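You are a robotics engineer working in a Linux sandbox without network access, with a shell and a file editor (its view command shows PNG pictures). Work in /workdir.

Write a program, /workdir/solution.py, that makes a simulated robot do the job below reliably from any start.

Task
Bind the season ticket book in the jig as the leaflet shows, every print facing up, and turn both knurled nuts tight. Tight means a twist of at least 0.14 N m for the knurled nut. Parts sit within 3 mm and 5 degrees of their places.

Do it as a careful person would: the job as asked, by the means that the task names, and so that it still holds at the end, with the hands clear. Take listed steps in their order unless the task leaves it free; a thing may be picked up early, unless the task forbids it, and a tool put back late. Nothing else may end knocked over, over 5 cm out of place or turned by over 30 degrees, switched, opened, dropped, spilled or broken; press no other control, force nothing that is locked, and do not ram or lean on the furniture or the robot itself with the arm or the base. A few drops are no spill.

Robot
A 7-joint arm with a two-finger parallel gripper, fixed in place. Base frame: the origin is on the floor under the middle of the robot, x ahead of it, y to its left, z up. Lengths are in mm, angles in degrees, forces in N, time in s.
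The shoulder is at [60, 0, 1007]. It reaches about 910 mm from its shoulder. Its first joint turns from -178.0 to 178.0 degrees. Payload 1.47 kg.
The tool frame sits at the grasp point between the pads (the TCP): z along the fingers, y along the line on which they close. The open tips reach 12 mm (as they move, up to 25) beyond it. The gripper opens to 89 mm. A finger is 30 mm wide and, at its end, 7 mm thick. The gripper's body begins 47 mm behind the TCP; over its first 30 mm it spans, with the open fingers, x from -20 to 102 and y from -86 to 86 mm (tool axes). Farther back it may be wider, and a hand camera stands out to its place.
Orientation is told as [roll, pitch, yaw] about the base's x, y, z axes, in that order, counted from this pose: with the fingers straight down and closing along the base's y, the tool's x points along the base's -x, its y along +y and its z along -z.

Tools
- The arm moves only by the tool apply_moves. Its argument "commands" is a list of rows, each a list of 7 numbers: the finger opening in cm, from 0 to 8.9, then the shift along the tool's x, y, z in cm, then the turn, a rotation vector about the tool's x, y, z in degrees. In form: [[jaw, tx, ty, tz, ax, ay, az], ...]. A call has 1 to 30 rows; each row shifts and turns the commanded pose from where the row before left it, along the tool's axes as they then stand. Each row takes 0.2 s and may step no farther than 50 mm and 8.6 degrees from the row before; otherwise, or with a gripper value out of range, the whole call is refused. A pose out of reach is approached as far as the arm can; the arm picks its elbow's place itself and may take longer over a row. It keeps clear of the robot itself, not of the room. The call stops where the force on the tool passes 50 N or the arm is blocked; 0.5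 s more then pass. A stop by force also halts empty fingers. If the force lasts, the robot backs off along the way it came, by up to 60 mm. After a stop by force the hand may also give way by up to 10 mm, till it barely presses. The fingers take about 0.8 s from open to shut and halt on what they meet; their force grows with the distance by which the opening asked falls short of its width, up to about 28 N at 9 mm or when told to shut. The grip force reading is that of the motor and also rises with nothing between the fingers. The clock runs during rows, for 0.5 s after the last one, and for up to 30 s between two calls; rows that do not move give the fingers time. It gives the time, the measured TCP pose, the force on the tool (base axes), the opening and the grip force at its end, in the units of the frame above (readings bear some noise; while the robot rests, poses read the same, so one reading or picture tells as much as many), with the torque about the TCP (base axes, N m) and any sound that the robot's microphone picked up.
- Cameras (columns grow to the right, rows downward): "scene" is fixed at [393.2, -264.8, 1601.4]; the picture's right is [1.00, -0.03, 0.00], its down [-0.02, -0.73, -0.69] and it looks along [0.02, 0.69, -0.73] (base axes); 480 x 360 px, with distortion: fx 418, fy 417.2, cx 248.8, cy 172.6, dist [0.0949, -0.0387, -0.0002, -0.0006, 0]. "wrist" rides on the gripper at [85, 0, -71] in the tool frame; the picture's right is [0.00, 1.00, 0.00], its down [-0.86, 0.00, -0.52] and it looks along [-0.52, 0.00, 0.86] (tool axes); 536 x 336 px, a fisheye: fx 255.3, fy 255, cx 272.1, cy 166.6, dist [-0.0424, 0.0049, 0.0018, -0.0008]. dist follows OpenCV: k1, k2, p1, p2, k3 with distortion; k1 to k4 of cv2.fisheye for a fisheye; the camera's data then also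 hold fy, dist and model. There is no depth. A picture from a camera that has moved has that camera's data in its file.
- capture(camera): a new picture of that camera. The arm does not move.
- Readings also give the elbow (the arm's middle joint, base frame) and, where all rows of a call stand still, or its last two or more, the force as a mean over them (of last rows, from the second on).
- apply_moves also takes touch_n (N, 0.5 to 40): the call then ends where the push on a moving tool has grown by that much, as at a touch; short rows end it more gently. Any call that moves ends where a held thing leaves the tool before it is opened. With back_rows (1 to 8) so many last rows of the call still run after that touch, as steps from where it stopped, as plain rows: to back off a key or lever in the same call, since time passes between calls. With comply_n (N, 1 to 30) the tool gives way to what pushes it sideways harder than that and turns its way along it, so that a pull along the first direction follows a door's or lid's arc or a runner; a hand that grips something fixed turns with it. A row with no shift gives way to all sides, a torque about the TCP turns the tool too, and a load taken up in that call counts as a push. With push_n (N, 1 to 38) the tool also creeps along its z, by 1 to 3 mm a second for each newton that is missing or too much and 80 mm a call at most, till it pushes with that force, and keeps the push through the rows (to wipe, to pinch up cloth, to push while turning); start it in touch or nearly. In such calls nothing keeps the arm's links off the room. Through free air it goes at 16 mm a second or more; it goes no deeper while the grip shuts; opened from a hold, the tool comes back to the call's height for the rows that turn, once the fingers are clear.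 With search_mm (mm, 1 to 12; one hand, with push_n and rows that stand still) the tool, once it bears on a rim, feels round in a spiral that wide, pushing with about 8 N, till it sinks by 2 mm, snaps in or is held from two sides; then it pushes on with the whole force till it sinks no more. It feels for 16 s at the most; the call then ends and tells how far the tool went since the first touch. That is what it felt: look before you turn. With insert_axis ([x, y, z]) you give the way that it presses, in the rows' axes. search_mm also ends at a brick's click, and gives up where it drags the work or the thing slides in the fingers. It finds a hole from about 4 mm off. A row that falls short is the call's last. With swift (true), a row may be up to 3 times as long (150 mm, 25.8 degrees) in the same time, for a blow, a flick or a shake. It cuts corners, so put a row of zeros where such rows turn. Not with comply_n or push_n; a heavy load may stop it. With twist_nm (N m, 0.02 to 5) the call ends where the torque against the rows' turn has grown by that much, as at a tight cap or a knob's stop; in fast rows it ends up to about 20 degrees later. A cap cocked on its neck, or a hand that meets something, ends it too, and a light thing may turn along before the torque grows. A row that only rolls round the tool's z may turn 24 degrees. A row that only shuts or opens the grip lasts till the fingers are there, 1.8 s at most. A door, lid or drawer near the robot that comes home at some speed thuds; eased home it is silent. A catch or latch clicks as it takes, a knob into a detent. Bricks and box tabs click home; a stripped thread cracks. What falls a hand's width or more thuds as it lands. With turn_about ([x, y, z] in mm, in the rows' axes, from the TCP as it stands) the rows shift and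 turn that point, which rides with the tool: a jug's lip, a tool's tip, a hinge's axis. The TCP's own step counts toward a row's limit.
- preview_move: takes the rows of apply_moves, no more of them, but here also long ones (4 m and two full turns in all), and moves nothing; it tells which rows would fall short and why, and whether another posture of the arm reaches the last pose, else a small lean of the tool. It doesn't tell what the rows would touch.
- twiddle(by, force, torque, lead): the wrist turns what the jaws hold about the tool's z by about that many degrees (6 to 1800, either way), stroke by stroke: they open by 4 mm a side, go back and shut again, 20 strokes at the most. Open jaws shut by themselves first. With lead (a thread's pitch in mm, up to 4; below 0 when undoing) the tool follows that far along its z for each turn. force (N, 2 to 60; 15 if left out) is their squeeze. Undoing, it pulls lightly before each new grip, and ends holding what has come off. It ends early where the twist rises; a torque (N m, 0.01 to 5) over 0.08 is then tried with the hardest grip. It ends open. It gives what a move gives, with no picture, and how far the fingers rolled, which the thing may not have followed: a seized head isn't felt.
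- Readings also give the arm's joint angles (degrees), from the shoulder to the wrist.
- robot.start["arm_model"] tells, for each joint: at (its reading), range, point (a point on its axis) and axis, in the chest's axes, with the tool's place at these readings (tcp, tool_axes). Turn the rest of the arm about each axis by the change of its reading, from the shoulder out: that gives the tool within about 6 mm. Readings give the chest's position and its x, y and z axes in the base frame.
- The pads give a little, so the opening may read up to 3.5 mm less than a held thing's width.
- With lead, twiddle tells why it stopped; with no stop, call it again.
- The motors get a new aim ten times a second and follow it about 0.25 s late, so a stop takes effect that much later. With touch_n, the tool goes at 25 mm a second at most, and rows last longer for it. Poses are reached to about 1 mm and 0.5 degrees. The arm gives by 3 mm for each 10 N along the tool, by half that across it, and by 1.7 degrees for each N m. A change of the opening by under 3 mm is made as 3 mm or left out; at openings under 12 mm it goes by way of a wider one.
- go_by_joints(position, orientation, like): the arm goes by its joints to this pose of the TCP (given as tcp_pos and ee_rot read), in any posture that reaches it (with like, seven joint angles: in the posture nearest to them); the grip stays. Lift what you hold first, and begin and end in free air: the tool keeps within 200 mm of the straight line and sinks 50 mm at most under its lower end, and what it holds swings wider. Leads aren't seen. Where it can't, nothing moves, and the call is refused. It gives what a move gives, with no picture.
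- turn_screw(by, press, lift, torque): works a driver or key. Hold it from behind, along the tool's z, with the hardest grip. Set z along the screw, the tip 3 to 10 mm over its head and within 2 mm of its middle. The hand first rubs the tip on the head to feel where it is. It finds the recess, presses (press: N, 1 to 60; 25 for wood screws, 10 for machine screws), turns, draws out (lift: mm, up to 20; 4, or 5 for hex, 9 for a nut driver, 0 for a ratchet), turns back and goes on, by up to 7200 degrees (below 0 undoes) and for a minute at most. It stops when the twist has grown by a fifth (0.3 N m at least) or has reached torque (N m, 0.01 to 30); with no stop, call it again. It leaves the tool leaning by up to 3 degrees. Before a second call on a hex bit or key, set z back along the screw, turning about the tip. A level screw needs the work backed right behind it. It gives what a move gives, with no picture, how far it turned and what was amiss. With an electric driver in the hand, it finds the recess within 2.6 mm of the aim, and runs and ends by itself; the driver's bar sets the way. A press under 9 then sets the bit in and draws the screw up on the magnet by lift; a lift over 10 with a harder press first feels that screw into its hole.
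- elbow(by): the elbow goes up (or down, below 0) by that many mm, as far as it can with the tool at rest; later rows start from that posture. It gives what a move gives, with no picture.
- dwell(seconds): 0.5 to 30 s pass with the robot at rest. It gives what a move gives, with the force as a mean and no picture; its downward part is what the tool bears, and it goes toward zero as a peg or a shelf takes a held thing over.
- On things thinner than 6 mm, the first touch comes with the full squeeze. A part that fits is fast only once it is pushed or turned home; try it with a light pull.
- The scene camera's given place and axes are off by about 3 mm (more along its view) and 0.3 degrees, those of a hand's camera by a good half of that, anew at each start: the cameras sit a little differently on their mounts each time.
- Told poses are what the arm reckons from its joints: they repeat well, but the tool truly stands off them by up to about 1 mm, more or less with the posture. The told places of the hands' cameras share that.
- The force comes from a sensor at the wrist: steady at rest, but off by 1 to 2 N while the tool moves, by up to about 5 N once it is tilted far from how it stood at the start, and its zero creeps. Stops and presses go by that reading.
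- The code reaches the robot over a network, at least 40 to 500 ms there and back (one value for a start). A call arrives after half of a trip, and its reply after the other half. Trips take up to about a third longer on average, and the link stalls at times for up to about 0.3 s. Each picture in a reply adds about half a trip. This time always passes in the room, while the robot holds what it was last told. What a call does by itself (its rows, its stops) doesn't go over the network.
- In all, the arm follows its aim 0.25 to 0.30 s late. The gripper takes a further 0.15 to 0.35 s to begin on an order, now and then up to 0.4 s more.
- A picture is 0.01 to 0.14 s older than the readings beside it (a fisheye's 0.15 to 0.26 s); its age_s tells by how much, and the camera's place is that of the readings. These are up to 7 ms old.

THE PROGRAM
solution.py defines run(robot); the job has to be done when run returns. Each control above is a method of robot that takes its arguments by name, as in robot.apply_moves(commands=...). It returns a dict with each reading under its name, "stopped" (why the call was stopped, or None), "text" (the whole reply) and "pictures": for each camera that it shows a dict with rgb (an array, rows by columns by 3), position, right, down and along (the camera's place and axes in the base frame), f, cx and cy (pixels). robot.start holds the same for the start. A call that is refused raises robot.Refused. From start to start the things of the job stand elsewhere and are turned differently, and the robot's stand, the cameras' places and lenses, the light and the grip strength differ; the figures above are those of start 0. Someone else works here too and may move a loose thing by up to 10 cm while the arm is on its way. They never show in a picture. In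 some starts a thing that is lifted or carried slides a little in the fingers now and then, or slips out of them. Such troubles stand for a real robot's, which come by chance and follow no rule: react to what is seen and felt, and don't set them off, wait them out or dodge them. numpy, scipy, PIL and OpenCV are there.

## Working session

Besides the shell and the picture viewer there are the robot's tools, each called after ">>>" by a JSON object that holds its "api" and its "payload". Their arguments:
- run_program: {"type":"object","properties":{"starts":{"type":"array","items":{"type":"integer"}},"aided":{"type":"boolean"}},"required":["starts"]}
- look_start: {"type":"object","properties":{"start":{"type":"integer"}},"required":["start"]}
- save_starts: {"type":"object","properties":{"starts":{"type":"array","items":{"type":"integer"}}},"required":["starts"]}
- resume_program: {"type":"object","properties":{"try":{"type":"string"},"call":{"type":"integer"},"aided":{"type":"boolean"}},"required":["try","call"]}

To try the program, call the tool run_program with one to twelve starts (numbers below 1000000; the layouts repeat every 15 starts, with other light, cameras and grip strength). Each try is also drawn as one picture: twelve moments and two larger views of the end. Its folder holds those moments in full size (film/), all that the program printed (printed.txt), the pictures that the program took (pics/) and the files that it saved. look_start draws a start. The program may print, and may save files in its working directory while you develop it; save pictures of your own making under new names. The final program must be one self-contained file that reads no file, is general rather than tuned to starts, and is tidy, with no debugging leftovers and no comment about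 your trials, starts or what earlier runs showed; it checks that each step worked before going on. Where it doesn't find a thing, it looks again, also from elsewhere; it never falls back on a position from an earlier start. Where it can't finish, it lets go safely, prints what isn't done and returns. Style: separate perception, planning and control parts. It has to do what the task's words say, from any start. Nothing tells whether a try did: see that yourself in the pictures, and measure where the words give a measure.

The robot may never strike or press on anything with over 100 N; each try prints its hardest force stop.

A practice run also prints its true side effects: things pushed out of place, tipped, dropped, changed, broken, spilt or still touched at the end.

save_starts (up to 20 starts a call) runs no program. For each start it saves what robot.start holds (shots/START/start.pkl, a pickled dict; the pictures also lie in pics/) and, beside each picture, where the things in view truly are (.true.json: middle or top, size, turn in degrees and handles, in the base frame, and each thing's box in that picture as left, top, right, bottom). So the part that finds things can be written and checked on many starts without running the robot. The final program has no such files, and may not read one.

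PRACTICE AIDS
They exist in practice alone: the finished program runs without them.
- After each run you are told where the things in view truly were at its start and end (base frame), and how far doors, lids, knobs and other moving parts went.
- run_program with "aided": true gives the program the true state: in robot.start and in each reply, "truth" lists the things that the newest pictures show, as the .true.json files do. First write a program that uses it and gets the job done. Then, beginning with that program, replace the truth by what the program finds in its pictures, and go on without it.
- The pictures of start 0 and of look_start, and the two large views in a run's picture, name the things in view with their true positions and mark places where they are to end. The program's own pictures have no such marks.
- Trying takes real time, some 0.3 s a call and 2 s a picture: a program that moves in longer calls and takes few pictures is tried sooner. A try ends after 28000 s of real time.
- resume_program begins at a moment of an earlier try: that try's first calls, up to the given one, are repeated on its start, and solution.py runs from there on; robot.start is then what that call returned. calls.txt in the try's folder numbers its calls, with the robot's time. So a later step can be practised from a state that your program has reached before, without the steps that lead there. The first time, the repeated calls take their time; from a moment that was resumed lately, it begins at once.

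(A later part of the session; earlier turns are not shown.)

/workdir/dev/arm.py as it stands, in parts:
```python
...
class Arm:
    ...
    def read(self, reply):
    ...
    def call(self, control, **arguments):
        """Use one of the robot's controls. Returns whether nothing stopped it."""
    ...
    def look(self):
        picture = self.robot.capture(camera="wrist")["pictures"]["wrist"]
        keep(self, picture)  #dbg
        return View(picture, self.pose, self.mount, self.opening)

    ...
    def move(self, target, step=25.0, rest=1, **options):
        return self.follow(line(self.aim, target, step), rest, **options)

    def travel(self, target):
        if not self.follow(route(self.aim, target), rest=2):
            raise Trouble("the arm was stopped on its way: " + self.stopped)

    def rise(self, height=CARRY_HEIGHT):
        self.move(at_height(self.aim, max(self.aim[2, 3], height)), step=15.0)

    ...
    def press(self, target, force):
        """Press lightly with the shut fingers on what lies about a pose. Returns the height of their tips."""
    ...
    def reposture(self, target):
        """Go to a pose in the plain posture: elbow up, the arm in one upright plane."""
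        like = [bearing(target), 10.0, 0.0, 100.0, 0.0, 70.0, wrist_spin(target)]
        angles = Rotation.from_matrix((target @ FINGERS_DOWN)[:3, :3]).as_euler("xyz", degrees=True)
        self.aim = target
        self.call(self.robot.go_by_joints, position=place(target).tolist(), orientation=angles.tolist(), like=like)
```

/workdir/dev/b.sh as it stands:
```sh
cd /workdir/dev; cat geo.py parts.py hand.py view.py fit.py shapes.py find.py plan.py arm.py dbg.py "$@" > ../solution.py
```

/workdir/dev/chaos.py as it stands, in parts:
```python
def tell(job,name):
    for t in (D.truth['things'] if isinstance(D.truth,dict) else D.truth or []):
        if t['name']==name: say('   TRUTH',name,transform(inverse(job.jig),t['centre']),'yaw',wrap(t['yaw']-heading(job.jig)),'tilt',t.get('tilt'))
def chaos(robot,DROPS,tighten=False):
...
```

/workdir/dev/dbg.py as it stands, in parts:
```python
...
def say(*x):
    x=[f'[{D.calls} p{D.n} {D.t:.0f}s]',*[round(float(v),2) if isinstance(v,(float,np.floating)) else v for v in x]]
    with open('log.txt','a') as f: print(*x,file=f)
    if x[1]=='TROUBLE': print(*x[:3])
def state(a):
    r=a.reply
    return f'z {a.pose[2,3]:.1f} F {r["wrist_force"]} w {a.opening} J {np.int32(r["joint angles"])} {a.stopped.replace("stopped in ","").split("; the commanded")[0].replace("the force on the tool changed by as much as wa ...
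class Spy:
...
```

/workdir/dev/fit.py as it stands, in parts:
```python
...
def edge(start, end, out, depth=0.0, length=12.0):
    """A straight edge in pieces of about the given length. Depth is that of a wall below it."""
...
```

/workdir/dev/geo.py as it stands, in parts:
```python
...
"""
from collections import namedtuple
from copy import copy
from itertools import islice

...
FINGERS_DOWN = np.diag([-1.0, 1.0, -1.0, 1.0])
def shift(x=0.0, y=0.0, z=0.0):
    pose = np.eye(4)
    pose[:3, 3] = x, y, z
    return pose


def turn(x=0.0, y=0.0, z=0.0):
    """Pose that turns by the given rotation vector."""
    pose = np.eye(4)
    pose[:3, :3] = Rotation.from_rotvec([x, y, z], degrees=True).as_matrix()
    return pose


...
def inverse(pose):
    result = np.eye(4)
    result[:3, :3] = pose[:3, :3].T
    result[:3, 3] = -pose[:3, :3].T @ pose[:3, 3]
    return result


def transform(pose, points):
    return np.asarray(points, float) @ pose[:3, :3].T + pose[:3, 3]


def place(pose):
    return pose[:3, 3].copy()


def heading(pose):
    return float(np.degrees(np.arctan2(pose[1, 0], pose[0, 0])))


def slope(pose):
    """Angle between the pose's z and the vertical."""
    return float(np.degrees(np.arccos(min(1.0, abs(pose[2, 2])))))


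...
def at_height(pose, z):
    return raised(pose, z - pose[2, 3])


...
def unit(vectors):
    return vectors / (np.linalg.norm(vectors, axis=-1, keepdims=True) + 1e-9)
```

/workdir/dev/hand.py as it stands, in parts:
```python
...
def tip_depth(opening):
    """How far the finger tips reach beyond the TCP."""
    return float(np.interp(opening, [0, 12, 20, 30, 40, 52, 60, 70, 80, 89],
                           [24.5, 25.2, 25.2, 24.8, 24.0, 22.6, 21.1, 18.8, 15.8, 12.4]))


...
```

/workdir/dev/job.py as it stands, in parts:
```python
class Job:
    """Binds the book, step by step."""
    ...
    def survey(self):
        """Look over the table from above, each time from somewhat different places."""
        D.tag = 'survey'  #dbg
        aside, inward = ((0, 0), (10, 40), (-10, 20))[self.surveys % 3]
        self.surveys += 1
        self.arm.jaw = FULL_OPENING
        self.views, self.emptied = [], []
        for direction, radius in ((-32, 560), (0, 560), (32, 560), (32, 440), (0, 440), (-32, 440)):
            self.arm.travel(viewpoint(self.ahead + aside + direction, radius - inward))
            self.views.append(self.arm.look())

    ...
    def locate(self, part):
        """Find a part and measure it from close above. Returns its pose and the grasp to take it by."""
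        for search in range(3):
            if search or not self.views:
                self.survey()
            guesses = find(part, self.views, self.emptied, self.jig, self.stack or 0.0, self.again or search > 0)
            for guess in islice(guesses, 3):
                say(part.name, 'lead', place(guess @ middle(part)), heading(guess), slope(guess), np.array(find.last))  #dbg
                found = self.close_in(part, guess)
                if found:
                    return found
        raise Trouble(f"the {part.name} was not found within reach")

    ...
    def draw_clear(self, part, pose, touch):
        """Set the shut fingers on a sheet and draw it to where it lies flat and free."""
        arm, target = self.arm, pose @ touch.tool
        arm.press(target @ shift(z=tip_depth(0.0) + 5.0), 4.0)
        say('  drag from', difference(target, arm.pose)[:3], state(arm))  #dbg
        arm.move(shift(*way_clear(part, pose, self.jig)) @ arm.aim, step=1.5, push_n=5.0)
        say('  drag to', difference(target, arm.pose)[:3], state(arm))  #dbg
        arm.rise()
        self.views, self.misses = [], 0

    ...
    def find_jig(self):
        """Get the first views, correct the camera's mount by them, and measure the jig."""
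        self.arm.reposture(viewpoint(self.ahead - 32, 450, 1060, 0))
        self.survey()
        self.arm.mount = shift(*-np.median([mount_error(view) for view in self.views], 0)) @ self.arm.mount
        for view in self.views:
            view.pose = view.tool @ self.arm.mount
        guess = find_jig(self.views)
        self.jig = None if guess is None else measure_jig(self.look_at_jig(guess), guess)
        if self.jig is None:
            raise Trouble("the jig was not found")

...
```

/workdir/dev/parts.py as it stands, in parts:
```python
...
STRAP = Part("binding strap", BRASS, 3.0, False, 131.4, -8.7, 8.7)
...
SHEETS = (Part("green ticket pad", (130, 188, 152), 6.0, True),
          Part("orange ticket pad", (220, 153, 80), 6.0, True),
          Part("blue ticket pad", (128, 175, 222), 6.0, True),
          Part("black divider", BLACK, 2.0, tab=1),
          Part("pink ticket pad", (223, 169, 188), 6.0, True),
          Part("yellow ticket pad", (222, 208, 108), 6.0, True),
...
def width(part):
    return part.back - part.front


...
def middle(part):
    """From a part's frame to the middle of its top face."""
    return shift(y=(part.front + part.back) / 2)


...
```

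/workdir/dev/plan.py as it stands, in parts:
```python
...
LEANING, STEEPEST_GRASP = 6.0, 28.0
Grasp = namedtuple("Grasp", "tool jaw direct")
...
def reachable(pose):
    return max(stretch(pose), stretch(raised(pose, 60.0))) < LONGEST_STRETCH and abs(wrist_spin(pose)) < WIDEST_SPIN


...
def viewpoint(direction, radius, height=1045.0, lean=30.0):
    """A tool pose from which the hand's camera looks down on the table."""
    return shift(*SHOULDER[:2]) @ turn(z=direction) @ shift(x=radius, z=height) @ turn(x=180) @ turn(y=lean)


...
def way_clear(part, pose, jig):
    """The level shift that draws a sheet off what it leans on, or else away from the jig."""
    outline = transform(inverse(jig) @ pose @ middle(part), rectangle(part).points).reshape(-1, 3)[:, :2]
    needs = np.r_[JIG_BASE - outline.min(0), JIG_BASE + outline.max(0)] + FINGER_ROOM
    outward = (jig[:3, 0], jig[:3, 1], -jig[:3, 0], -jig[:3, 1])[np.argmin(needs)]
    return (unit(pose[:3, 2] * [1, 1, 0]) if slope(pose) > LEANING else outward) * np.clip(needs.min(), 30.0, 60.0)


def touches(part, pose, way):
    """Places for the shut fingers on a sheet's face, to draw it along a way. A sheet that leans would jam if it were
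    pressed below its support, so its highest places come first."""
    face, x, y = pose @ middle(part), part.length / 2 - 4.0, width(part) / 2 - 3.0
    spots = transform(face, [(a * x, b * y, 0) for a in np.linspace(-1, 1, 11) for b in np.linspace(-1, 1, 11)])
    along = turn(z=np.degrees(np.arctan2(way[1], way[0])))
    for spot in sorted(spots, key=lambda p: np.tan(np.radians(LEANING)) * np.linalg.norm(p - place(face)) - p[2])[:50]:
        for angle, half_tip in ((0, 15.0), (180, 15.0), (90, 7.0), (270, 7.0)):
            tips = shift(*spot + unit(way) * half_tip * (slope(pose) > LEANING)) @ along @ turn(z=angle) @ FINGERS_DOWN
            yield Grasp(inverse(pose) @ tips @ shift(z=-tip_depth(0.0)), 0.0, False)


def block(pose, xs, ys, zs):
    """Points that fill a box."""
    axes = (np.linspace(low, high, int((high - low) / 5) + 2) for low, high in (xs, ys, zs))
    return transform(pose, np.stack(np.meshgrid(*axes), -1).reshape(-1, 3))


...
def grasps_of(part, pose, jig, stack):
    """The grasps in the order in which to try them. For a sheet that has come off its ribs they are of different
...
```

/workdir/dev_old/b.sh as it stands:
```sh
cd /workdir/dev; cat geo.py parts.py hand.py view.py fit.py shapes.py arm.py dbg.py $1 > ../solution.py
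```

```bash
cd /workdir; ls runs | tail -8; tail -60 runs/034*/log.txt | cut -c1-230
```

```text
030_start0
030_start2
030_start3
030_start9
031_start16
032_start20
033_start11
034_start11
[158 p32 370s]   drag from [0.91 0.45 1.05] z 785.9 F [-0.4, -0.1, 3.9] w 0.0 J [ 75  21 -19 122  11  41   0] 
[160 p32 378s]   drag to [-45.8    0.53  23.96] z 766.0 F [-0.1, 0.5, -0.1] w 0.0 J [ 77  17 -19 133  10  34   2] 
[173 p38 399s]    TRUTH black divider [ -4.59 -58.02  -1.  ] yaw 2.36 tilt 21
[173 p38 399s] black divider lead [315.79 397.43 752.28] -42.53 23.15 [0.77 0.98 1.58]
[175 p39 411s]   measure [ 1.34  0.07  0.67 -2.24 -0.55 -0.14] 0.78 1.42 mis 0.43
[179 p39 425s]   drag from [-1.93  0.3   1.76] z 785.1 F [-1.4, -0.7, 3.0] w 0.0 J [106  30 -51 123  34  44 -13] 
[181 p39 432s]   drag to [-48.28  -0.25  23.88] z 764.8 F [-2.6, -0.9, 5.1] w 0.0 J [110  25 -50 133  34  37 -13] 
[194 p45 452s]    TRUTH black divider [ -4.59 -58.02  -1.  ] yaw 2.36 tilt 21
[194 p45 452s] black divider lead [315.62 397.14 753.65] -41.98 23.95 [0.8  0.9  1.48]
[196 p46 464s]   measure [ 1.51 -0.29 -0.95 -3.02 -0.61 -0.46] 0.81 1.47 mis 0.39
[200 p46 477s]   drag from [-0.89  0.03  1.27] z 785.7 F [-1.1, -1.1, 3.3] w 0.0 J [ 175  -45 -112  119  -51   56   45] 
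[202 p46 485s]   drag to [-47.29   0.23  22.93] z 766.5 F [-0.3, 0.2, 0.5] w 0.0 J [ 169  -42 -111  130  -54   50   49] 
[203 p46 487s] TROUBLE the black divider does not come clear z 855.0 F [-0.5, 0.3, 0.5] w 0.0 J [157 -36 -93 128 -42  60  42] 
[217 p52 508s]    TRUTH black divider [ -4.58 -59.43  -1.  ] yaw 4.36 tilt 20
[217 p52 508s] black divider lead [314.42 396.53 753.58] -41.25 21.87 [0.78 0.79 1.39]
[219 p53 523s]   measure [ 1.31 -1.2  -0.81 -0.74  0.83 -0.16] 0.78 1.41 mis 0.34
[219 p53 523s] black divider lead [314.42 396.53 753.58] -41.25 21.87 [0.78 0.79 1.39]
[221 p54 536s]   measure [ 1.29 -0.63 -0.54 -1.22  0.87 -0.19] 0.8 1.43 mis 0.34
[225 p54 549s]   drag from [ 1.14 -0.1   2.9 ] z 783.5 F [-0.3, -0.9, 3.5] w 0.0 J [ 167  -55 -104  120  -62   62   52] 
[227 p54 557s]   drag to [-45.46   3.13  18.73] z 768.7 F [0.6, 0.6, 4.5] w 0.0 J [ 161  -53 -103  130  -65   58   56] 
[240 p60 578s]    TRUTH black divider [ -4.57 -60.85  -2.  ] yaw 5.36 tilt 20
[240 p60 578s] black divider lead [312.98 394.93 749.29] -40.5 22.77 [0.71 0.77 1.36]
[242 p61 589s]   measure [ 1.61  0.97  1.62 -2.8  -1.2   0.43] 0.81 1.43 mis 0.3
[246 p61 603s]   drag from [-1.52  0.17  2.43] z 782.6 F [-0.6, -0.3, 3.6] w 0.0 J [ 169  -63 -100  118  -69   72   53] 
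[248 p61 611s]   drag to [-48.07  -2.95  22.03] z 765.2 F [-0.7, -0.8, 3.4] w 0.0 J [163 -62 -99 128 -71  68  58] 
[261 p67 631s]    TRUTH black divider [ -5.27 -61.56  -2.  ] yaw 4.36 tilt 20
[261 p67 631s] black divider lead [312.88 394.54 751.07] -40.51 23.16 [0.82 0.9  1.47]
[263 p68 643s]   measure [ 1.51  0.35 -0.07 -3.27 -0.12 -0.19] 0.8 1.43 mis 0.33
[267 p68 657s]   drag from [-1.12  0.56  2.52] z 782.7 F [-0.2, -0.3, 3.9] w 0.0 J [ 169  -57 -103  119  -63   66   52] 
[269 p68 664s]   drag to [-46.58   0.98  21.54] z 766.3 F [-0.1, 0.4, 0.9] w 0.0 J [ 164  -55 -103  129  -65   61   56] 
[282 p74 685s]    TRUTH black divider [ -4.56 -62.26  -2.  ] yaw 4.36 tilt 20
[282 p74 685s] black divider lead [313.44 394.02 746.46] -40.95 23.55 [0.82 0.88 1.4 ]
[284 p75 700s]   measure [ 0.84  2.01  4.65 -3.91  1.94 -0.8 ] 0.76 1.35 mis 0.3
[288 p75 716s]   drag from [-0.88 -1.36  2.65] z 783.5 F [-0.8, -0.4, 4.0] w 0.0 J [165 -66 -98 118 -68  72  57] 
[290 p75 724s]   drag to [-45.87   1.66  22.59] z 766.8 F [-0.3, 0.3, 0.9] w 0.0 J [160 -65 -98 128 -70  69  61] 
[291 p75 726s] TROUBLE the black divider does not come clear z 855.3 F [-0.1, 0.1, 0.8] w 0.0 J [155 -61 -86 126 -59  77  58] 
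[305 p81 747s]    TRUTH black divider [ -5.27 -61.56  -2.  ] yaw 3.36 tilt 19
[305 p81 747s] black divider lead [312.68 394.62 751.07] -41.61 22.04 [0.72 0.85 1.43]
[307 p82 759s]   measure [ 1.34 -0.27  0.4  -2.22 -0.29  0.22] 0.8 1.41 mis 0.3
[307 p82 759s] black divider lead [312.68 394.62 751.07] -41.61 22.04 [0.72 0.85 1.43]
[309 p83 769s]   measure [ 1.25 -0.09  0.39 -2.37 -0.25  0.24] 0.85 1.46 mis 0.3
[313 p83 782s]   drag from [-0.64  0.84  2.49] z 782.4 F [-0.8, -0.6, 3.9] w 0.0 J [167 -64 -99 119 -69  71  55] 
[314 p83 789s]   drag to [-44.23   0.8   18.19] z 768.5 F [-0.5, 0.4, 3.2] w 0.0 J [162 -63 -99 128 -71  68  59] 
[327 p89 809s]    TRUTH black divider [ -4.56 -62.26  -2.  ] yaw 3.36 tilt 19
[327 p89 809s] black divider lead [311.64 394.43 751.41] -41.71 22.35 [0.8  0.82 1.39]
[329 p90 821s]   measure [ 1.9   0.   -0.36 -2.87  0.51 -0.25] 0.8 1.43 mis 0.33
[333 p90 835s]   drag from [-1.16 -0.44  2.06] z 783.1 F [-1.3, -1.3, 6.0] w 0.0 J [ 167  -57 -103  120  -63   65   54] 
[334 p90 841s]   drag to [-44.93  -0.08  18.8 ] z 768.6 F [-0.7, -0.1, 3.6] w 0.0 J [ 162  -56 -102  129  -66   62   58] 
[347 p96 862s]    TRUTH black divider [ -5.26 -62.97  -2.  ] yaw 3.36 tilt 19
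[347 p96 862s] black divider lead [312.46 394.83 750.54] -42.19 20.49 [0.81 0.85 1.41]
[349 p97 874s]   measure [ 1.57 -0.66  0.88 -1.89 -0.23  0.2 ] 0.76 1.36 mis 0.29
[353 p97 888s]   drag from [-2.09  0.26  2.23] z 781.8 F [-0.6, -1.0, 3.8] w 0.0 J [167 -66 -98 120 -71  72  57] 
[354 p97 895s]   drag to [-45.82  -0.71  17.26] z 768.2 F [-1.5, 0.3, 4.7] w 0.0 J [162 -65 -98 129 -73  69  61] 
[367 p103 916s]    TRUTH black divider [ -5.26 -62.97  -2.  ] yaw 3.36 tilt 19
[367 p103 916s] black divider lead [311.42 393.83 749.78] -42.11 21.9 [0.76 0.94 1.54]
[369 p104 928s]   measure [ 1.44  0.7   0.9  -3.16  0.37 -0.22] 0.76 1.35 mis 0.3
[373 p104 944s]   drag from [-1.04 -0.09  1.56] z 783.2 F [-1.0, -0.9, 4.1] w 0.0 J [ 166  -62 -100  119  -67   69   55] 
[374 p104 950s]   drag to [-43.06   0.09  17.81] z 769.3 F [-0.5, -0.2, 3.9] w 0.0 J [ 161  -61 -100  128  -69   66   58] 
[375 p104 953s] TROUBLE the black divider does not come clear z 854.5 F [-0.6, 0.3, 1.0] w 0.0 J [156 -57 -87 126 -58  74  55] 
[375 p104 953s] STEP put on the black divider the black divider does not come clear
```

```bash
cd /workdir; grep -n "jig \|seated\|DROP" runs/034*/log.txt | cut -c1-200 | head; sed -n 170,182p runs/034*/calls.txt | cut -c1-200; cat dev/e20.py; grep -n "drag" runs/032*/log.txt | cut -c1-170; grep -n TRUTH runs/032*/log.txt | cut -c1-170
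```

```text
1:[15 p7 31s] jig [359.51 431.5  754.4 ] -45.36 0.68
2:[15 p7 31s] STEP find the jig None
9:[35 p10 64s]   seated [ 0.04  0.18 -0.07  0.17 -0.59  0.88] 0.91
11:[39 p10 74s] STEP lay the back cover into the jig None
41:[115 p17 260s] DROP ('black', 0, -35, 0, 4)
170 395.8 s apply_moves
171 396.0 s capture
172 398.7 s apply_moves
173 398.8 s capture
174 410.8 s apply_moves
175 410.9 s capture
176 413.0 s apply_moves
177 418.3 s apply_moves
178 423.0 s apply_moves
179 424.7 s apply_moves
180 431.3 s apply_moves
181 432.4 s apply_moves
182 434.7 s apply_moves

def run(robot):
    robot=Spy(robot)
    robot.start['pictures']['scene']=robot.capture(camera='scene')['pictures']['scene']
    job=Job(robot)
    job.arm.mount=np.array(MOUNT)
    job.jig=shift(395.79,396.46,752)@turn(z=-45.08)
    job.posts=shift(407.7,407.6,755)@turn(z=-45.1); job.stack=46.0; job.top=825.4-24.5
    job.arm.jaw=0
    say(state(job.arm))
    job.arm.rise()
    for x in (-45,45): print(job.attempt(job.add_nut,x))
    job.leave()
MOUNT= [[0.0001070095470165851, -0.8551992437099548, -0.5182993749821411, 85.36487034598281], [0.9999968650437794, -0.0012051100471211443, 0.002194906008656093, -0.7932916230375682], [-0.0025016897428247584, -0.5182979850121889, 0.8551964337394856, -69.82157226675048], [0.0, 0.0, 0.0, 1.0]]
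20:[71 p19 149s]   drag from [ 1.58 -1.63  0.92] z 789.0 F [1.0, 0.1, 4.4] w 0.0 J [ 62  24 -12 116   9  38  -1] 
21:[73 p19 157s]   drag to [-41.74  -1.66  19.96] z 769.7 F [1.9, 1.8, 5.3] w 0.0 J [ 62  20 -12 127   8  32  -1] 
25:[92 p26 201s]   drag from [ 2.18 -0.52  0.3 ] z 769.8 F [-0.2, 0.1, 3.6] w 0.0 J [ 58  22  -7 123   5  33   2] 
26:[93 p26 206s]   drag to [-26.24   0.52   0.19] z 769.8 F [1.3, 0.9, 5.0] w 0.0 J [ 58  18  -7 129   4  31   2] 
144:[453 p117 984s]   drag from [ 0.27 -0.26  3.63] z 781.7 F [-0.4, -1.2, 3.6] w 0.0 J [162 -72 -96 115 -76  76  50] 
145:[454 p117 989s]   drag to [-29.01  -0.37  10.22] z 775.1 F [-0.2, -0.9, 4.6] w 0.0 J [158 -71 -96 122 -77  74  53] 
16:[63 p17 121s]    TRUTH green ticket pad [  1.15 -51.34   2.  ] yaw 0.37 tilt 25
22:[86 p25 178s]    TRUTH green ticket pad [  1.32 -76.8   -9.  ] yaw 0.37 tilt 0
27:[106 p32 226s]    TRUTH green ticket pad [   2.2  -104.37   -9.  ] yaw 1.37 tilt 0
43:[153 p41 323s]    TRUTH orange ticket pad [-86.67 -29.29  10.  ] yaw 7.37 tilt 11
67:[222 p52 481s]    TRUTH black divider [ -0.31 -44.28   7.  ] yaw 3.37 tilt 40
74:[240 p61 524s]    TRUTH black divider [ -0.31 -44.28   7.  ] yaw 3.37 tilt 40
81:[258 p70 566s]    TRUTH black divider [ -0.31 -44.28   7.  ] yaw 3.37 tilt 40
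99:[317 p81 691s]    TRUTH pink ticket pad [105.15 -59.86   5.  ] yaw 22.37 tilt 14
105:[338 p88 736s]    TRUTH pink ticket pad [105.15 -59.86   5.  ] yaw 23.37 tilt 14
127:[401 p100 862s]    TRUTH yellow ticket pad [ -2.22 -76.12  -1.  ] yaw 0.37 tilt 17
134:[424 p108 910s]    TRUTH yellow ticket pad [ -2.22 -76.12  -1.  ] yaw 0.37 tilt 17
140:[445 p115 954s]    TRUTH yellow ticket pad [ -2.22 -76.12  -1.  ] yaw 0.37 tilt 17
146:[467 p123 1009s]    TRUTH yellow ticket pad [  -2.73 -106.53   -7.  ] yaw 0.37 tilt 5
162:[507 p133 1090s]    TRUTH yellow ticket pad [ 0.11  0.27 33.  ] yaw 0.37 tilt 0
172:[542 p141 1164s]    TRUTH purple ticket pad [ 0.82 -0.44 38.  ] yaw 0.37 tilt 0
185:[582 p150 1254s]    TRUTH purple ticket pad [  2.35 -18.81  38.  ] yaw 0.37 tilt 0
197:[619 p158 1330s]    TRUTH purple ticket pad [ 1.52  0.28 38.  ] yaw 0.37 tilt 0
211:[654 p167 1417s]    TRUTH purple ticket pad [ 1.51  1.69 38.  ] yaw 0.37 tilt 0
214:[668 p174 1468s]    TRUTH purple ticket pad [ 1.51  1.69 38.  ] yaw 0.37 tilt 0
216:[682 p180 1519s]    TRUTH purple ticket pad [ 1.51  1.69 38.  ] yaw 0.37 tilt 0
219:[696 p187 1569s]    TRUTH purple ticket pad [ 1.51  1.69 38.  ] yaw 0.37 tilt 0
220:[708 p193 1615s]    TRUTH purple ticket pad [ 1.51  1.69 38.  ] yaw 0.37 tilt 0
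224:[724 p200 1680s]    TRUTH purple ticket pad [ 1.51  1.69 38.  ] yaw 0.37 tilt 0
229:[740 p208 1745s]    TRUTH purple ticket pad [ 1.51  1.69 38.  ] yaw 0.37 tilt 0
232:[754 p215 1801s]    TRUTH purple ticket pad [ 1.51  1.69 38.  ] yaw 0.37 tilt 0
236:[770 p222 1861s]    TRUTH purple ticket pad [ 1.51  1.69 38.  ] yaw 0.37 tilt 0
239:[784 p229 1914s]    TRUTH purple ticket pad [ 1.51  1.69 38.  ] yaw 0.37 tilt 0
240:[796 p235 1940s]    TRUTH purple ticket pad [ 1.51  1.69 38.  ] yaw 0.37 tilt 0
246:[814 p243 1990s]    TRUTH purple ticket pad [ 1.51  1.69 38.  ] yaw 0.37 tilt 0
249:[828 p250 2029s]    TRUTH purple ticket pad [ 1.51  1.69 38.  ] yaw 0.37 tilt 0
250:[840 p256 2054s]    TRUTH purple ticket pad [ 1.51  1.69 38.  ] yaw 0.37 tilt 0
```

```bash
cd /workdir; cat > dev/e21.py <<'EOF'
def run(robot):
    robot=Spy(robot)
    robot.start['pictures']['scene']=robot.capture(camera='scene')['pictures']['scene']
    job=Job(robot); arm=job.arm
    job.jig=shift(359.51,431.5,752)@turn(z=-45.36)
    arm.aim=arm.pose
    def where():
        arm.rise(); arm.travel(job.jig@shift(x=20,y=-50,z=110)@FINGERS_DOWN); arm.look(); tell(job,'black divider'); tell(job,'knurled nut')
    where()
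    for edge_y,force in MODES:
        arm.jaw=0.0
        T=job.jig@shift(x=-4,y=edge_y-15,z=9)@turn(z=-90)@FINGERS_DOWN
        if not reachable(at_height(T,855)): T=job.jig@shift(x=-4,y=edge_y-15,z=9)@turn(z=90)@FINGERS_DOWN
        h=arm.press(T,4.0)
        say('press',h-752,state(arm))
        for i in range(4):
            arm.move(shift(*job.jig[:3,1]*-3)@arm.aim,step=1.0,push_n=force)
            say('  at',transform(inverse(job.jig),place(arm.pose))-[0,0,24.5],np.array(arm.reply['wrist_force'])@job.jig[:3,:3])
        where()
    print(open('log.txt').read())
MODES=[(-28.5,5.0)]
EOF
sh dev/b.sh job.py chaos.py e21.py
```

```text
(no output)
```

>>> {"api": "resume_program", "payload": {"try": "034_start11", "call": 175, "aided": true}}

```text
start 11: the program ran to its end; ended at 439 s after 15 calls; force stops 0; side effects: none; picture: runs/035_start11/film.png
truly, at the start (base frame, mm): back cover middle [217.0, 558.0, 785.0], turned -45.0 degrees; green ticket pad middle [505.0, 243.0, 758.0], turned -59.0 degrees; orange ticket pad middle [36.0, 618.0, 758.0], turned -45.0 degrees; blue ticket pad middle [667.0, 141.0, 758.0], turned -59.0 degrees; black divider middle [514.0, 51.0, 756.0], turned -59.0 degrees; pink ticket pad middle [159.0, 740.0, 758.0], turned -45.0 degrees; yellow ticket pad middle [430.0, 199.0, 758.0], turned -59.0 degrees; purple ticket pad middle [155.0, 497.0, 758.0], turned -45.0 degrees; white divider middle [95.0, 677.0, 756.0], turned -45.0 degrees; front cover middle [592.0, 97.0, 756.0], turned -59.0 degrees; binding strap middle [279.0, 619.0, 756.0], turned -45.0 degrees; knurled nut middle [-9.0, 558.0, 745.0], turned 20.0 degrees; knurled nut middle [344.0, 337.0, 745.0], turned -82.0 degrees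; ribbed board middle [548.0, 170.0, 747.0], turned -59.0 degrees; white slide middle [823.0, -88.0, 771.0], turned -45.0 degrees
truly, at the end (base frame, mm): back cover middle [360.0, 432.0, 782.0], turned -45.0 degrees; green ticket pad middle [361.0, 432.0, 759.0], turned -45.0 degrees; orange ticket pad middle [360.0, 432.0, 765.0], turned -44.0 degrees; blue ticket pad middle [361.0, 432.0, 771.0], turned -45.0 degrees; black divider middle [312.0, 391.0, 753.0], turned -42.0 degrees; pink ticket pad middle [159.0, 740.0, 758.0], turned -45.0 degrees; yellow ticket pad middle [430.0, 199.0, 758.0], turned -59.0 degrees; purple ticket pad middle [155.0, 497.0, 758.0], turned -45.0 degrees; white divider middle [95.0, 677.0, 756.0], turned -45.0 degrees; front cover middle [592.0, 97.0, 756.0], turned -59.0 degrees; binding strap middle [279.0, 619.0, 756.0], turned -45.0 degrees; knurled nut middle [-9.0, 558.0, 745.0], turned 20.0 degrees; knurled nut middle [330.0, 324.0, 745.0], turned -83.0 degrees; ribbed board middle [157.0, 619.0, 747.0], turned -45.0 degrees; ribbed board middle [548.0, 170.0, 747.0], turned -59.0 degrees; box leaflet middle [680.0, 432.0, 873.0], turned 135.0 degrees
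truly, parts that move: teal box right front ear turns from 90 (shut) to 0 (open) degrees: -0 at the start, -0 to -0 on the way, -0 at the end; teal box right lid wing turns from 90 (shut) to 0 (open) degrees: 0 at the start, 0 to 0 on the way, 0 at the end
[4 p1 414s]    TRUTH black divider [ -4.59 -58.02  -1.  ] yaw 2.36 tilt 21
[4 p1 414s]    TRUTH knurled nut [-348.94 -173.32   -7.  ] yaw 65.36 tilt 0
[4 p1 414s]    TRUTH knurled nut [ 55.75 -96.53  -7.  ] yaw -37.64 tilt 0
[8 p1 426s] press 8.6 z 785.1 F [-1.3, -0.6, 4.6] w 0.0 J [107  30 -51 123  36  42 -14] 
[9 p1 428s]   at [ -3.27 -43.3    8.5 ] [0.27 1.56 5.3 ]
[10 p1 430s]   at [ -3.4  -45.71   8.5 ] [-0.29  1.84  4.9 ]
[11 p1 432s]   at [ -3.86 -50.31   5.8 ] [-0.15  1.55  4.  ]
[12 p1 433s]   at [ -3.78 -52.92   5.6 ] [-0.65  1.62  4.1 ]
[15 p2 439s]    TRUTH black divider [ -4.57 -62.26   1.  ] yaw 3.36 tilt 9
[15 p2 439s]    TRUTH knurled nut [-348.94 -173.32   -7.  ] yaw 65.36 tilt 0
[15 p2 439s]    TRUTH knurled nut [ 55.75 -96.53  -7.  ] yaw -37.64 tilt 0
```

```bash
cd /workdir; for r in 030_start3 030_start9 030_start2; do echo $r; grep -E "grip|bed" runs/$r/log.txt | sed -E 's/.*\] +(grip|bed).*J (\[[^]]*\]).*/\1 \2/' | tr '\n' ' ' | cut -c1-1100; echo; done; sed -n 1,14p runs/034*/log.txt | cut -c1-200
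```

```text
030_start3
grip [ 38  39   4  90  -3  50 -93] grip [  21   21    0  124    0   34 -114] grip [ 75  41  22  94 -19  48 -27] grip [   6   48    7   78   -7   53 -122] grip [  -4   25    5  118   -3   36 -134] grip [ 73  68  22  45 -19  66 -44] grip [   4   10   12  141   -4   28 -117] grip [ 49  24  32 125 -22  35 -36] grip [ 70  54  27  73 -26  58 -31] grip [  -8   36   16  101  -13   43 -123] grip [ 50  48  28  85 -26  53 -47] grip [ 28   8  15 146  -5  25 154] grip [ 35  15   5 136  -2  28 151] 

030_start9
grip [ 61  35  11  95  -8  50 -63] grip [  26   32    4  106   -4   41 -105] grip [ 78  45  18  86 -16  51 -36] grip [  14   64    9   49   -9   66 -115] grip [   3   33    8  105   -8   41 -121] grip [ 63  65  27  55 -14  55 -57] grip [ 10  34  21 106 -18  42 -95] grip [  2  22  23 126 -15  33 -99] grip [ 46  32  34 114 -26  41 -40] grip [ 72  62  29  58 -28  65 -38] grip [   0   47   21   83  -20   52 -111] grip [ 55  58  28  65 -27  62 -54] grip [ 57  17   7 131  -4  30 153] grip [ 50  24  -6 121   4  34 147] 

030_start2
grip [ 54  60  -9  52   1  74 135] grip [ -24   21   -3  124    2   34 -124] grip [ 26  32  19 109 -15  41 -37] grip [ -36   50    1   75    0   54 -130] grip [ -44   29   -3  112    2   38 -145] grip [ 25  58  16  61 -16  61 -50] grip [ -32   11    0  140    0   28 -130] grip [  5  18  21 132 -12  31 -55] grip [ 22  44  21  89 -19  49 -42] grip [ -43   37    2   97   -2   44 -134] grip [  6  42  17  91 -15  48 -61] grip [ -4   1  33 156  -1  22 151] grip [ 17  53 -23  74  23  56 138] [352 p51 952s]   twist [ -6.51  -4.37  -6.9    0.1   -0.07 110.23] z 836.6 F [-0.1, 0.8, -0.1] w 0.0 J [ 11  19 -18 116   8  45   8] the grip shut on nothing [366 p51 993s]   twist [ -0.92  -2.15  -5.8   -0.04  -0.26 110.23] 180.0 2 z 835.5 F [-0.2, 1.3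, 0.2] w 0.0 J [ 11  19 -17 116   7  45   9] the grip shut on nothing [368 p51 1025s]   twist [ -0.82  -2.04  -5.7   -0.17  -0.45 110.73] 360.0 3 z 835.4 F [0.1, 0.7, 0.5] w 0.0 J [ 11  19 -17 116   7  45  10] the grip shut on nothing [372 p51 1060s]   twist [ -0.22  -1.44  -5.7    0.21  -0.12 122.73] 0.0 0 z 835.4 F [-0.2, 0.8, 0.1] w 0.0 J [ 13  19 -19 

[15 p7 31s] jig [359.51 431.5  754.4 ] -45.36 0.68
[15 p7 31s] STEP find the jig None
[15 p7 31s] back cover lead [217.01 556.42 758.51] -44.18 0.9 [0.8  0.7  1.35]
[17 p8 37s]   measure [-0.81  0.85  1.15 -1.03  1.02 -0.96] 0.89 1.54 mis 0.14
[23 p8 47s]   grip z 807.7 F [0.3, 0.2, 0.4] w 5.9 J [ 60  31   9 101  -6  47 -61] 
[26 p9 51s]   held [ 0.92  1.94  4.63  1.15 -0.56  0.09] 0.88 moved 0.18
[31 p9 57s]   cover at [ 0.52  1.05 12.11 -0.13 -0.03  0.12] z 810.2 F [1.6, 1.3, 1.6] w 5.9 J [ 45  24   5 111  -2  45 -83] row 3: touch
[32 p9 61s]   felt [ 0.75  2.3   6.36  0.27 -0.23 -0.29] z 804.6 F [0.5, 0.4, 1.0] w 5.9 J [ 45  25   5 111  -2  44 -82] row 2: it sank and bears again, or is held from two sides
[35 p10 64s]   seated [ 0.04  0.18 -0.07  0.17 -0.59  0.88] 0.91
[39 p10 74s]   bed 0.1 z 780.3 F [-1.5, -2.3, 6.1] w 0.0 J [ 47  28   7 111  -5  40 -76] 
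[39 p10 74s] STEP lay the back cover into the jig None
[39 p10 74s] green ticket pad lead [504.45 244.67 761.05] -59.32 0.15 [1.14 0.94 1.77]
[41 p11 80s]   measure [ 1.29 -0.37  0.27 -0.32 -0.22 -0.15] 0.82 1.64 mis 0.14
[47 p11 90s]   grip z 771.8 F [0.2, 0.1, 0.2] w 51.9 J [ 30  24  -1 120   1  35 -92] 
```

```bash
cd /workdir/dev; python3 - <<'EOF'
import re
p=open('plan.py').read()
a=p.index('def touches'); b=p.index('def block')
p=p[:a]+'''def touches(part, pose, way):
    """Places for the shut fingers on a sheet, to draw it along a way. They would slip down the face of a sheet that
    leans, so there they first reach over its highest edge."""
    leans = slope(pose) > LEANING
    face, (x, y) = pose @ middle(part), np.array([part.length, width(part)]) / 2 + (4.0 if leans else -3.0)
    spots = transform(face, [(a * x, b * y, 0) for a in np.linspace(-1, 1, 11) for b in np.linspace(-1, 1, 11)])
    along = turn(z=np.degrees(np.arctan2(way[1], way[0])))
    for spot in sorted(spots, key=lambda p: np.tan(np.radians(LEANING)) * np.linalg.norm(p - place(face)) - p[2])[:50]:
        for angle, half_tip in ((0, 15.0), (180, 15.0), (90, 7.0), (270, 7.0)):
            tips = shift(*spot + unit(way) * half_tip * leans) @ along @ turn(z=angle) @ FINGERS_DOWN
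            yield Grasp(inverse(pose) @ tips @ shift(z=-tip_depth(0.0)), 0.0, False)


'''+p[b:]
open('plan.py','w').write(p)
j=open('job.py').read()
j=j.replace('''        aside, inward = ((0, 0), (10, 40), (-10, 20))[self.surveys % 3]
        self.surveys += 1
''','''        home = viewpoint(self.ahead - 32, 450, 1060, 0)
        if self.surveys:
            self.arm.travel(home)
        self.arm.reposture(home)
        aside, inward = ((0, 0), (10, 40), (-10, 20))[self.surveys % 3]
        self.surveys += 1
''')
j=j.replace('''        self.arm.reposture(viewpoint(self.ahead - 32, 450, 1060, 0))
        self.survey()''','''        self.survey()''')
j=j.replace("step=1.5, push_n=5.0)","step=1.0, push_n=5.0)")
open('job.py','w').write(j)
a=open('arm.py').read()
a=a.replace('''        """Go to a pose in the plain posture: elbow up, the arm in one upright plane."""''','''        """Go to a pose in the plain posture, if the arm can: elbow up, the arm in one upright plane."""''')
a=a.replace('''        self.call(self.robot.go_by_joints, position=place(target).tolist(), orientation=angles.tolist(), like=like)''','''        with suppress(Trouble):
            self.call(self.robot.go_by_joints, position=place(target).tolist(), orientation=angles.tolist(), like=like)''')
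open('arm.py','w').write(a)
g=open('geo.py').read()
g=g.replace("from collections import namedtuple\n","from collections import namedtuple\nfrom contextlib import suppress\n")
open('geo.py','w').write(g)
EOF
cat t28.py; cat lib.py; cat > t34.py <<'EOF'
from lib import *
jig=shift(359.51,431.5,752)@turn(z=-45.36)
for part,stack,c,t in ((SHEETS[3],18,(-4,-55,1.5),21),(SHEETS[3],18,(-4,-59,1.5),9),(SHEETS[7],38,(0,-42,8),40),(SHEETS[0],0,(0,-51,5),25),(SHEETS[8],40,(0,-72,-9),0),(STRAP,43,(0,-45,-2),30)):
    pose=jig@shift(*c)@turn(x=t)@inverse(middle(part))
    for g in grasps_of(part,pose,jig,stack):
        T=inverse(jig)@pose@g.tool@shift(z=tip_depth(g.jaw))
        print(part.name,t,g.jaw,place(T).round(1),round(heading(T)), 'edge',transform(inverse(jig)@pose,[0,part.back,0]).round(1), 'way',(way_clear(part,pose,jig)@jig[:3,:3]).round(0))
EOF
python3 t34.py
```

```text
import sys,time; sys.path.insert(0,'/workdir')
from solution import *
jig=shift(395.8,396.6,752)@turn(z=-45.09)
def P(part,x,y,z,yaw,roll,pitch=0): return jig@shift(x,y,z)@turn(z=yaw)@turn(x=roll)@turn(y=pitch)@shift(z=part.thickness/2)@inverse(middle(part))
g,b,w=SHEETS[0],SHEETS[3],SHEETS[7]
for n,part,pose,stack in [('green',g,P(g,0,-44,4,0,32),0),('green tall',g,P(g,0,-50,3,0,29),36),('orange',g,P(g,-89,-38,13,6,13),0),('pink',g,P(g,0,-34,15,0,5),8),
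  ('white',w,P(w,3,-46,5,-4,37),38),('table',g,P(g,0,-75,-9,0,0),8),('table free',b,P(b,0,-110,-11,0,0),8),('strap',STRAP,P(STRAP,-122,25,-10.5,98,0),43),
  ('end on',g,P(g,110,0,8,10,0,18),20),('base',g,P(g,0,-64,-3,0,13),20),('base div',b,P(b,0,-64,-5,0,13),20),('back',g,P(g,0,55,2,0,-28),20),('ribs',g,P(g,230,0,6,0,0),20)]:
    t=time.time(); G=grasps_of(part,pose,jig,stack)
    print(n,'way',jig[:3,:3].T@way_clear(part,pose,jig),f'{time.time()-t:.1f}s')
    for x in G[:5]:
        T=inverse(jig)@pose@x.tool@shift(z=tip_depth(x.jaw)); print('    jaw',x.jaw,x.direct,place(T),round(heading(T)),round(slope(T)))
import sys,pickle,os,json
D="/workdir/dev"
for _n in os.environ.get('PARTS','geo parts hand view fit shapes find plan').split(): exec(compile(open(f'{D}/{_n}.py').read(),f'{D}/{_n}.py','exec'))
def loadv(f,mount=None):
    d=pickle.load(open(f,'rb'))
    if 'pic' in d: v=View(d['pic'],d['tool'],d['mount'] if mount is None else mount,d['opening'])
    else:
        T=shift(*d['p']); T[:3,:3]=d['R']; v=View(d['pictures']['wrist'],T,mount,d.get('w',89))
    v.truth=d.get('truth'); v.name=os.path.basename(f)[:-4]; v.d=d
    return v
def draw(v,items,scale=3,crop=True,pad=25):
    im=cv2.resize(np.uint8(v.image[...,::-1]),None,fx=scale,fy=scale,interpolation=cv2.INTER_CUBIC)
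    allp=[]
    for pose,o in items:
        P=transform(pose,o.points); uv=v.project(P); sh=v.shows(P)
        for q,s in zip(uv.reshape(-1,2),sh.ravel()):
            c=(q+.5)*scale-.5
            if np.abs(c).max()<5000: cv2.circle(im,(int(round(c[0])),int(round(c[1]))),1 if scale>3 else 0,(255,0,255) if s else (255,255,0),-1); allp.append(c)
    if crop and allp:
        a=np.array(allp); lo=np.maximum(a.min(0)-pad*scale,0).astype(int); hi=(a.max(0)+pad*scale).astype(int)
        im=im[lo[1]:hi[1],lo[0]:hi[0]]
    return im
def tile(out,ims,cols):
    ims=[i for i in ims if i.size]
    h=max(i.shape[0] for i in ims); w=max(i.shape[1] for i in ims)
    ims=[cv2.copyMakeBorder(i,0,h-i.shape[0],0,w-i.shape[1],cv2.BORDER_CONSTANT) for i in ims]
    while len(ims)%cols: ims.append(ims[0]*0)
    cv2.imwrite(out,np.vstack([np.hstack(ims[i:i+cols]) for i in range(0,len(ims),cols)]))
np.set_printoptions(precision=2,suppress=True,linewidth=170)
black divider 21 0.0 [ -4.  -47.6  10.1] 90 edge [ -4.  -30.7  10.8] way [ -0. -43.   0.]
black divider 21 64.0 [ -4.  -53.1  -3.5] 180 edge [ -4.  -30.7  10.8] way [ -0. -43.   0.]
black divider 9 0.0 [ -4.  -44.4   6.2] 90 edge [ -4.  -33.3   5.6] way [  0. -41.   0.]
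black divider 9 64.0 [ -4.  -58.2  -3.8] 180 edge [ -4.  -33.3   5.6] way [  0. -41.   0.]
white divider 40 0.0 [ -0.  -47.8  15.7] 90 edge [  0.  -22.1  24.7] way [ -0. -52.   0.]
green ticket pad 25 0.0 [ -0.  -38.8  17.7] 90 edge [  0.  -27.4  16. ] way [  0. -47.   0.]
green ticket pad 25 64.0 [  0.  -47.   -3.5] 180 edge [  0.  -27.4  16. ] way [  0. -47.   0.]
front cover 0 0.0 [ -0. -72.  -9.] 90 edge [ -0. -46.  -9.] way [  0. -30.   0.]
binding strap 30 0.0 [  0.  -49.    4.4] 90 edge [  0.  -37.5   2.3] way [ -0. -37.   0.]
```

```bash
cd /workdir/dev; python3 - <<'EOF'
p=open('plan.py').read()
p=p.replace("for b in np.linspace(-1, 1, 11)])\n    along","for b in np.linspace(-1, 1, 31)])\n    along").replace("- p[2])[:50]:","- p[2])[:99]:")
open('plan.py','w').write(p)
EOF
time python3 t34.py
cat > c1.py <<'EOF'
def run(robot):
    chaos(robot,[('black',0,-35,0,4),('pink',0,0,0,4),('white',0,-35,0,4),('binding',0,-35,0,4),('knurled',70,-72,0,None)],True)
EOF
sh b.sh job.py chaos.py c1.py
```

```text
black divider 21 0.0 [ -4.  -43.9  11.5] 90 edge [ -4.  -30.7  10.8] way [ -0. -43.   0.]
black divider 21 64.0 [ -4.  -53.1  -3.5] 180 edge [ -4.  -30.7  10.8] way [ -0. -43.   0.]
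black divider 9 0.0 [ -4.  -44.4   6.2] 90 edge [ -4.  -33.3   5.6] way [  0. -41.   0.]
black divider 9 64.0 [ -4.  -58.2  -3.8] 180 edge [ -4.  -33.3   5.6] way [  0. -41.   0.]
white divider 40 0.0 [ -0.  -44.7  18.3] 90 edge [  0.  -22.1  24.7] way [ -0. -52.   0.]
green ticket pad 25 0.0 [ -0.  -38.8  17.7] 90 edge [  0.  -27.4  16. ] way [  0. -47.   0.]
green ticket pad 25 64.0 [  0.  -47.   -3.5] 180 edge [  0.  -27.4  16. ] way [  0. -47.   0.]
front cover 0 0.0 [ -0. -72.  -9.] 90 edge [ -0. -46.  -9.] way [  0. -30.   0.]
binding strap 30 0.0 [  0.  -49.    4.4] 90 edge [  0.  -37.5   2.3] way [ -0. -37.   0.]
real	0m6.020s
user	0m6.107s
sys	0m0.043s
```

>>> {"api": "run_program", "payload": {"starts": [19], "aided": true}}

```text
start 19: the program ran to its end; ended at 507 s after 236 calls; force stops 0; side effects: none; picture: runs/036_start19/film.png
truly, at the start (base frame, mm): back cover middle [210.0, 616.0, 785.0], turned -61.0 degrees; green ticket pad middle [535.0, 324.0, 758.0], turned -45.0 degrees; orange ticket pad middle [51.0, 722.0, 758.0], turned -61.0 degrees; blue ticket pad middle [717.0, 266.0, 758.0], turned -45.0 degrees; black divider middle [593.0, 140.0, 756.0], turned -45.0 degrees; pink ticket pad middle [203.0, 807.0, 758.0], turned -61.0 degrees; yellow ticket pad middle [474.0, 262.0, 758.0], turned -45.0 degrees; purple ticket pad middle [134.0, 573.0, 758.0], turned -61.0 degrees; white divider middle [124.0, 762.0, 756.0], turned -61.0 degrees; front cover middle [656.0, 204.0, 756.0], turned -45.0 degrees; binding strap middle [286.0, 658.0, 756.0], turned -61.0 degrees; knurled nut middle [333.0, 515.0, 745.0], turned 107.0 degrees; knurled nut middle [292.0, 467.0, 745.0], turned 155.0 degrees; ribbed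 board middle [596.0, 264.0, 747.0], turned -45.0 degrees
truly, at the end (base frame, mm): back cover middle [430.0, 502.0, 782.0], turned -45.0 degrees; green ticket pad middle [431.0, 502.0, 759.0], turned -45.0 degrees; orange ticket pad middle [430.0, 502.0, 765.0], turned -45.0 degrees; blue ticket pad middle [430.0, 502.0, 771.0], turned -45.0 degrees; black divider middle [329.0, 408.0, 741.0], turned -68.0 degrees; pink ticket pad middle [203.0, 807.0, 758.0], turned -61.0 degrees; yellow ticket pad middle [474.0, 262.0, 758.0], turned -45.0 degrees; purple ticket pad middle [134.0, 573.0, 758.0], turned -61.0 degrees; white divider middle [124.0, 762.0, 756.0], turned -61.0 degrees; front cover middle [656.0, 204.0, 756.0], turned -45.0 degrees; binding strap middle [286.0, 658.0, 756.0], turned -61.0 degrees; knurled nut middle [333.0, 516.0, 745.0], turned 107.0 degrees; knurled nut middle [272.0, 456.0, 745.0], turned 158.0 degrees; ribbed board middle [596.0, 264.0, 747.0], turned -45.0 degrees; ribbed board middle [168.0, 690.0, 747.0], turned -61.0 degrees
truly, parts that move: teal box right lid wing turns from 90 (shut) to 0 (open) degrees: 0 at the start, 0 to 0 on the way, 0 at the end
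[107 p17 210s] TROUBLE dropped
[157 p32 333s] TROUBLE the black divider did not come up with the hand
[183 p40 389s] TROUBLE something is in the way of the fingers at the black divider
[233 p55 500s] TROUBLE the black divider did not come up with the hand
FAILED put on the black divider the black divider did not come up with the hand
```

```bash
cd /workdir; sed -n '/DROP/,$p' runs/036*/log.txt | cut -c1-200; ls runs/036*/*.pkl | tail -40 | tr '\n' ' ' | sed 's#runs/036_start19/##g'
```

```text
[107 p17 210s] DROP ('black', 0, -35, 0, 4)
[107 p17 210s] TROUBLE dropped z 832.3 F [-0.2, 0.0, -0.3] w 61.6 J [ 39  32  18  96 -12  52 -73] 
[123 p23 233s]    TRUTH black divider [  2.45 -41.52   7.  ] yaw 2.94 tilt 42
[123 p23 233s] black divider lead [405.58 474.   758.78] -40.41 45.92 [0.92 0.74 1.3 ]
[125 p24 248s]   measure [ 0.56  0.52  2.91 -3.61 -1.2  -0.9 ] 0.8 1.35 mis 0.34
[125 p24 248s] black divider lead [405.58 474.   758.78] -40.41 45.92 [0.92 0.74 1.3 ]
[127 p25 260s]   measure [ 0.59  0.13  2.87 -3.56 -1.37 -0.89] 0.8 1.34 mis 0.34
[131 p25 274s]   drag from [-1.34  0.34  9.14] z 798.9 F [-1.5, -2.2, 4.3] w 0.0 J [ 61  36 -11  94   8  53   2] 
[133 p25 287s]   drag to [-57.51   0.1   45.6 ] z 765.9 F [1.3, 0.9, 5.2] w 0.0 J [ 63  30 -10 110   7  42   2] 
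[148 p31 310s]    TRUTH black divider [  -1.87 -117.88  -11.  ] yaw -18.06 tilt 0
[148 p31 310s] black divider lead [348.84 422.64 741.91] -62.69 0.18 [0.84 0.92 1.68]
[150 p32 323s]   measure [-0.06 -0.84 -0.81 -0.4  -0.28  0.01] 0.94 1.67 mis 0.37
[155 p32 330s]   first short 4.37 z 760.4 F [-0.2, -0.4, 0.4] w 63.5 J [ 49  27   6 118  -5  35 -57] row 5: touch
[155 p32 330s]   short 4.37 z 760.4 F [-0.2, -0.4, 0.4] w 63.5 J [ 49  27   6 118  -5  35 -57] row 5: touch
[157 p32 333s]   grip z 765.9 F [0.2, -0.1, 5.3] w 0.0 J [ 49  26   6 118  -5  35 -58] 
[157 p32 333s] TROUBLE the black divider did not come up with the hand z 765.9 F [0.2, -0.1, 5.3] w 0.0 J [ 49  26   6 118  -5  35 -58] 
[173 p38 358s]    TRUTH black divider [  -2.58 -118.59  -11.  ] yaw -18.06 tilt 0
[173 p38 358s] black divider lead [348.07 423.08 740.94] -62.65 0.25 [0.88 0.94 1.72]
[175 p39 371s]   measure [ 1.02 -0.5   0.58  0.17 -0.17 -0.2 ] 0.95 1.67 mis 0.37
[175 p39 371s] black divider lead [348.07 423.08 740.94] -62.65 0.25 [0.88 0.94 1.72]
[177 p40 382s]   measure [ 1.06 -0.59  0.45  0.23 -0.2  -0.24] 0.93 1.65 mis 0.37
[182 p40 388s]   first short 15.67 z 772.1 F [-0.1, -0.5, 1.3] w 63.8 J [ 29  39  39 104 -38  55 151] row 2: touch
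[183 p40 389s]   short 15.78 z 772.2 F [-0.4, -0.5, 0.5] w 63.8 J [ 29  39  39 104 -38  55 151] row 2: touch
[183 p40 389s] TROUBLE something is in the way of the fingers at the black divider z 772.2 F [-0.4, -0.5, 0.5] w 63.8 J [ 29  39  39 104 -38  55 151] row 2: touch
[199 p46 413s]    TRUTH black divider [  -2.58 -118.59  -11.  ] yaw -18.06 tilt 0
[199 p46 413s] black divider lead [347.52 422.48 741.07] -62.81 0.08 [0.89 0.94 1.72]
[201 p47 424s]   measure [ 0.45  0.09  0.01 -0.28 -0.35 -0.16] 0.96 1.72 mis 0.36
[201 p47 424s] black divider lead [347.52 422.48 741.07] -62.81 0.08 [0.89 0.94 1.72]
[203 p48 434s]   measure [ 0.41  0.11  0.25 -0.26 -0.07 -0.07] 0.9 1.67 mis 0.35
[207 p48 447s]   drag from [ 0.39 -0.79 -0.2 ] z 766.1 F [0.9, 0.7, 2.2] w 0.0 J [ 57  25  -1 118   1  35   9] 
[209 p48 455s]   drag to [-28.75  -0.5   -0.07] z 766.1 F [2.0, 0.8, 5.8] w 0.0 J [ 57  21  -1 125   1  32  10] 
[224 p54 478s]    TRUTH black divider [  -3.3  -136.27  -11.  ] yaw -20.06 tilt 0
[224 p54 478s] black divider lead [334.38 410.03 741.55] -65.24 0.34 [0.9  0.98 1.77]
[226 p55 491s]   measure [ 0.68  0.64 -0.29 -0.26 -0.36 -0.29] 0.92 1.66 mis 0.36
[231 p55 498s]   first short 4.45 z 760.6 F [-0.2, 0.1, -0.4] w 63.5 J [ 55  24   0 122   0  34 -58] row 6: touch
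[231 p55 498s]   short 4.45 z 760.6 F [-0.2, 0.1, -0.4] w 63.5 J [ 55  24   0 122   0  34 -58] row 6: touch
[233 p55 500s]   grip z 766.1 F [0.8, 1.5, 4.3] w 0.0 J [ 55  23   0 122   0  34 -58] 
[233 p55 500s] TROUBLE the black divider did not come up with the hand z 766.1 F [0.8, 1.5, 4.3] w 0.0 J [ 55  23   0 122   0  34 -58] 
[233 p55 500s] STEP put on the black divider the black divider did not come up with the hand
016_blue.pkl 017_black.pkl 018_survey.pkl 019_survey.pkl 020_survey.pkl 021_survey.pkl 022_survey.pkl 023_survey.pkl 024_black.pkl 025_black.pkl 026_survey.pkl 027_survey.pkl 028_survey.pkl 029_survey.pkl 030_survey.pkl 031_survey.pkl 032_black.pkl 033_survey.pkl 034_survey.pkl 035_survey.pkl 036_survey.pkl 037_survey.pkl 038_survey.pkl 039_black.pkl 040_black.pkl 041_survey.pkl 042_survey.pkl 043_survey.pkl 044_survey.pkl 045_survey.pkl 046_survey.pkl 047_black.pkl 048_black.pkl 049_survey.pkl 050_survey.pkl 051_survey.pkl 052_survey.pkl 053_survey.pkl 054_survey.pkl 055_black.pkl 
```

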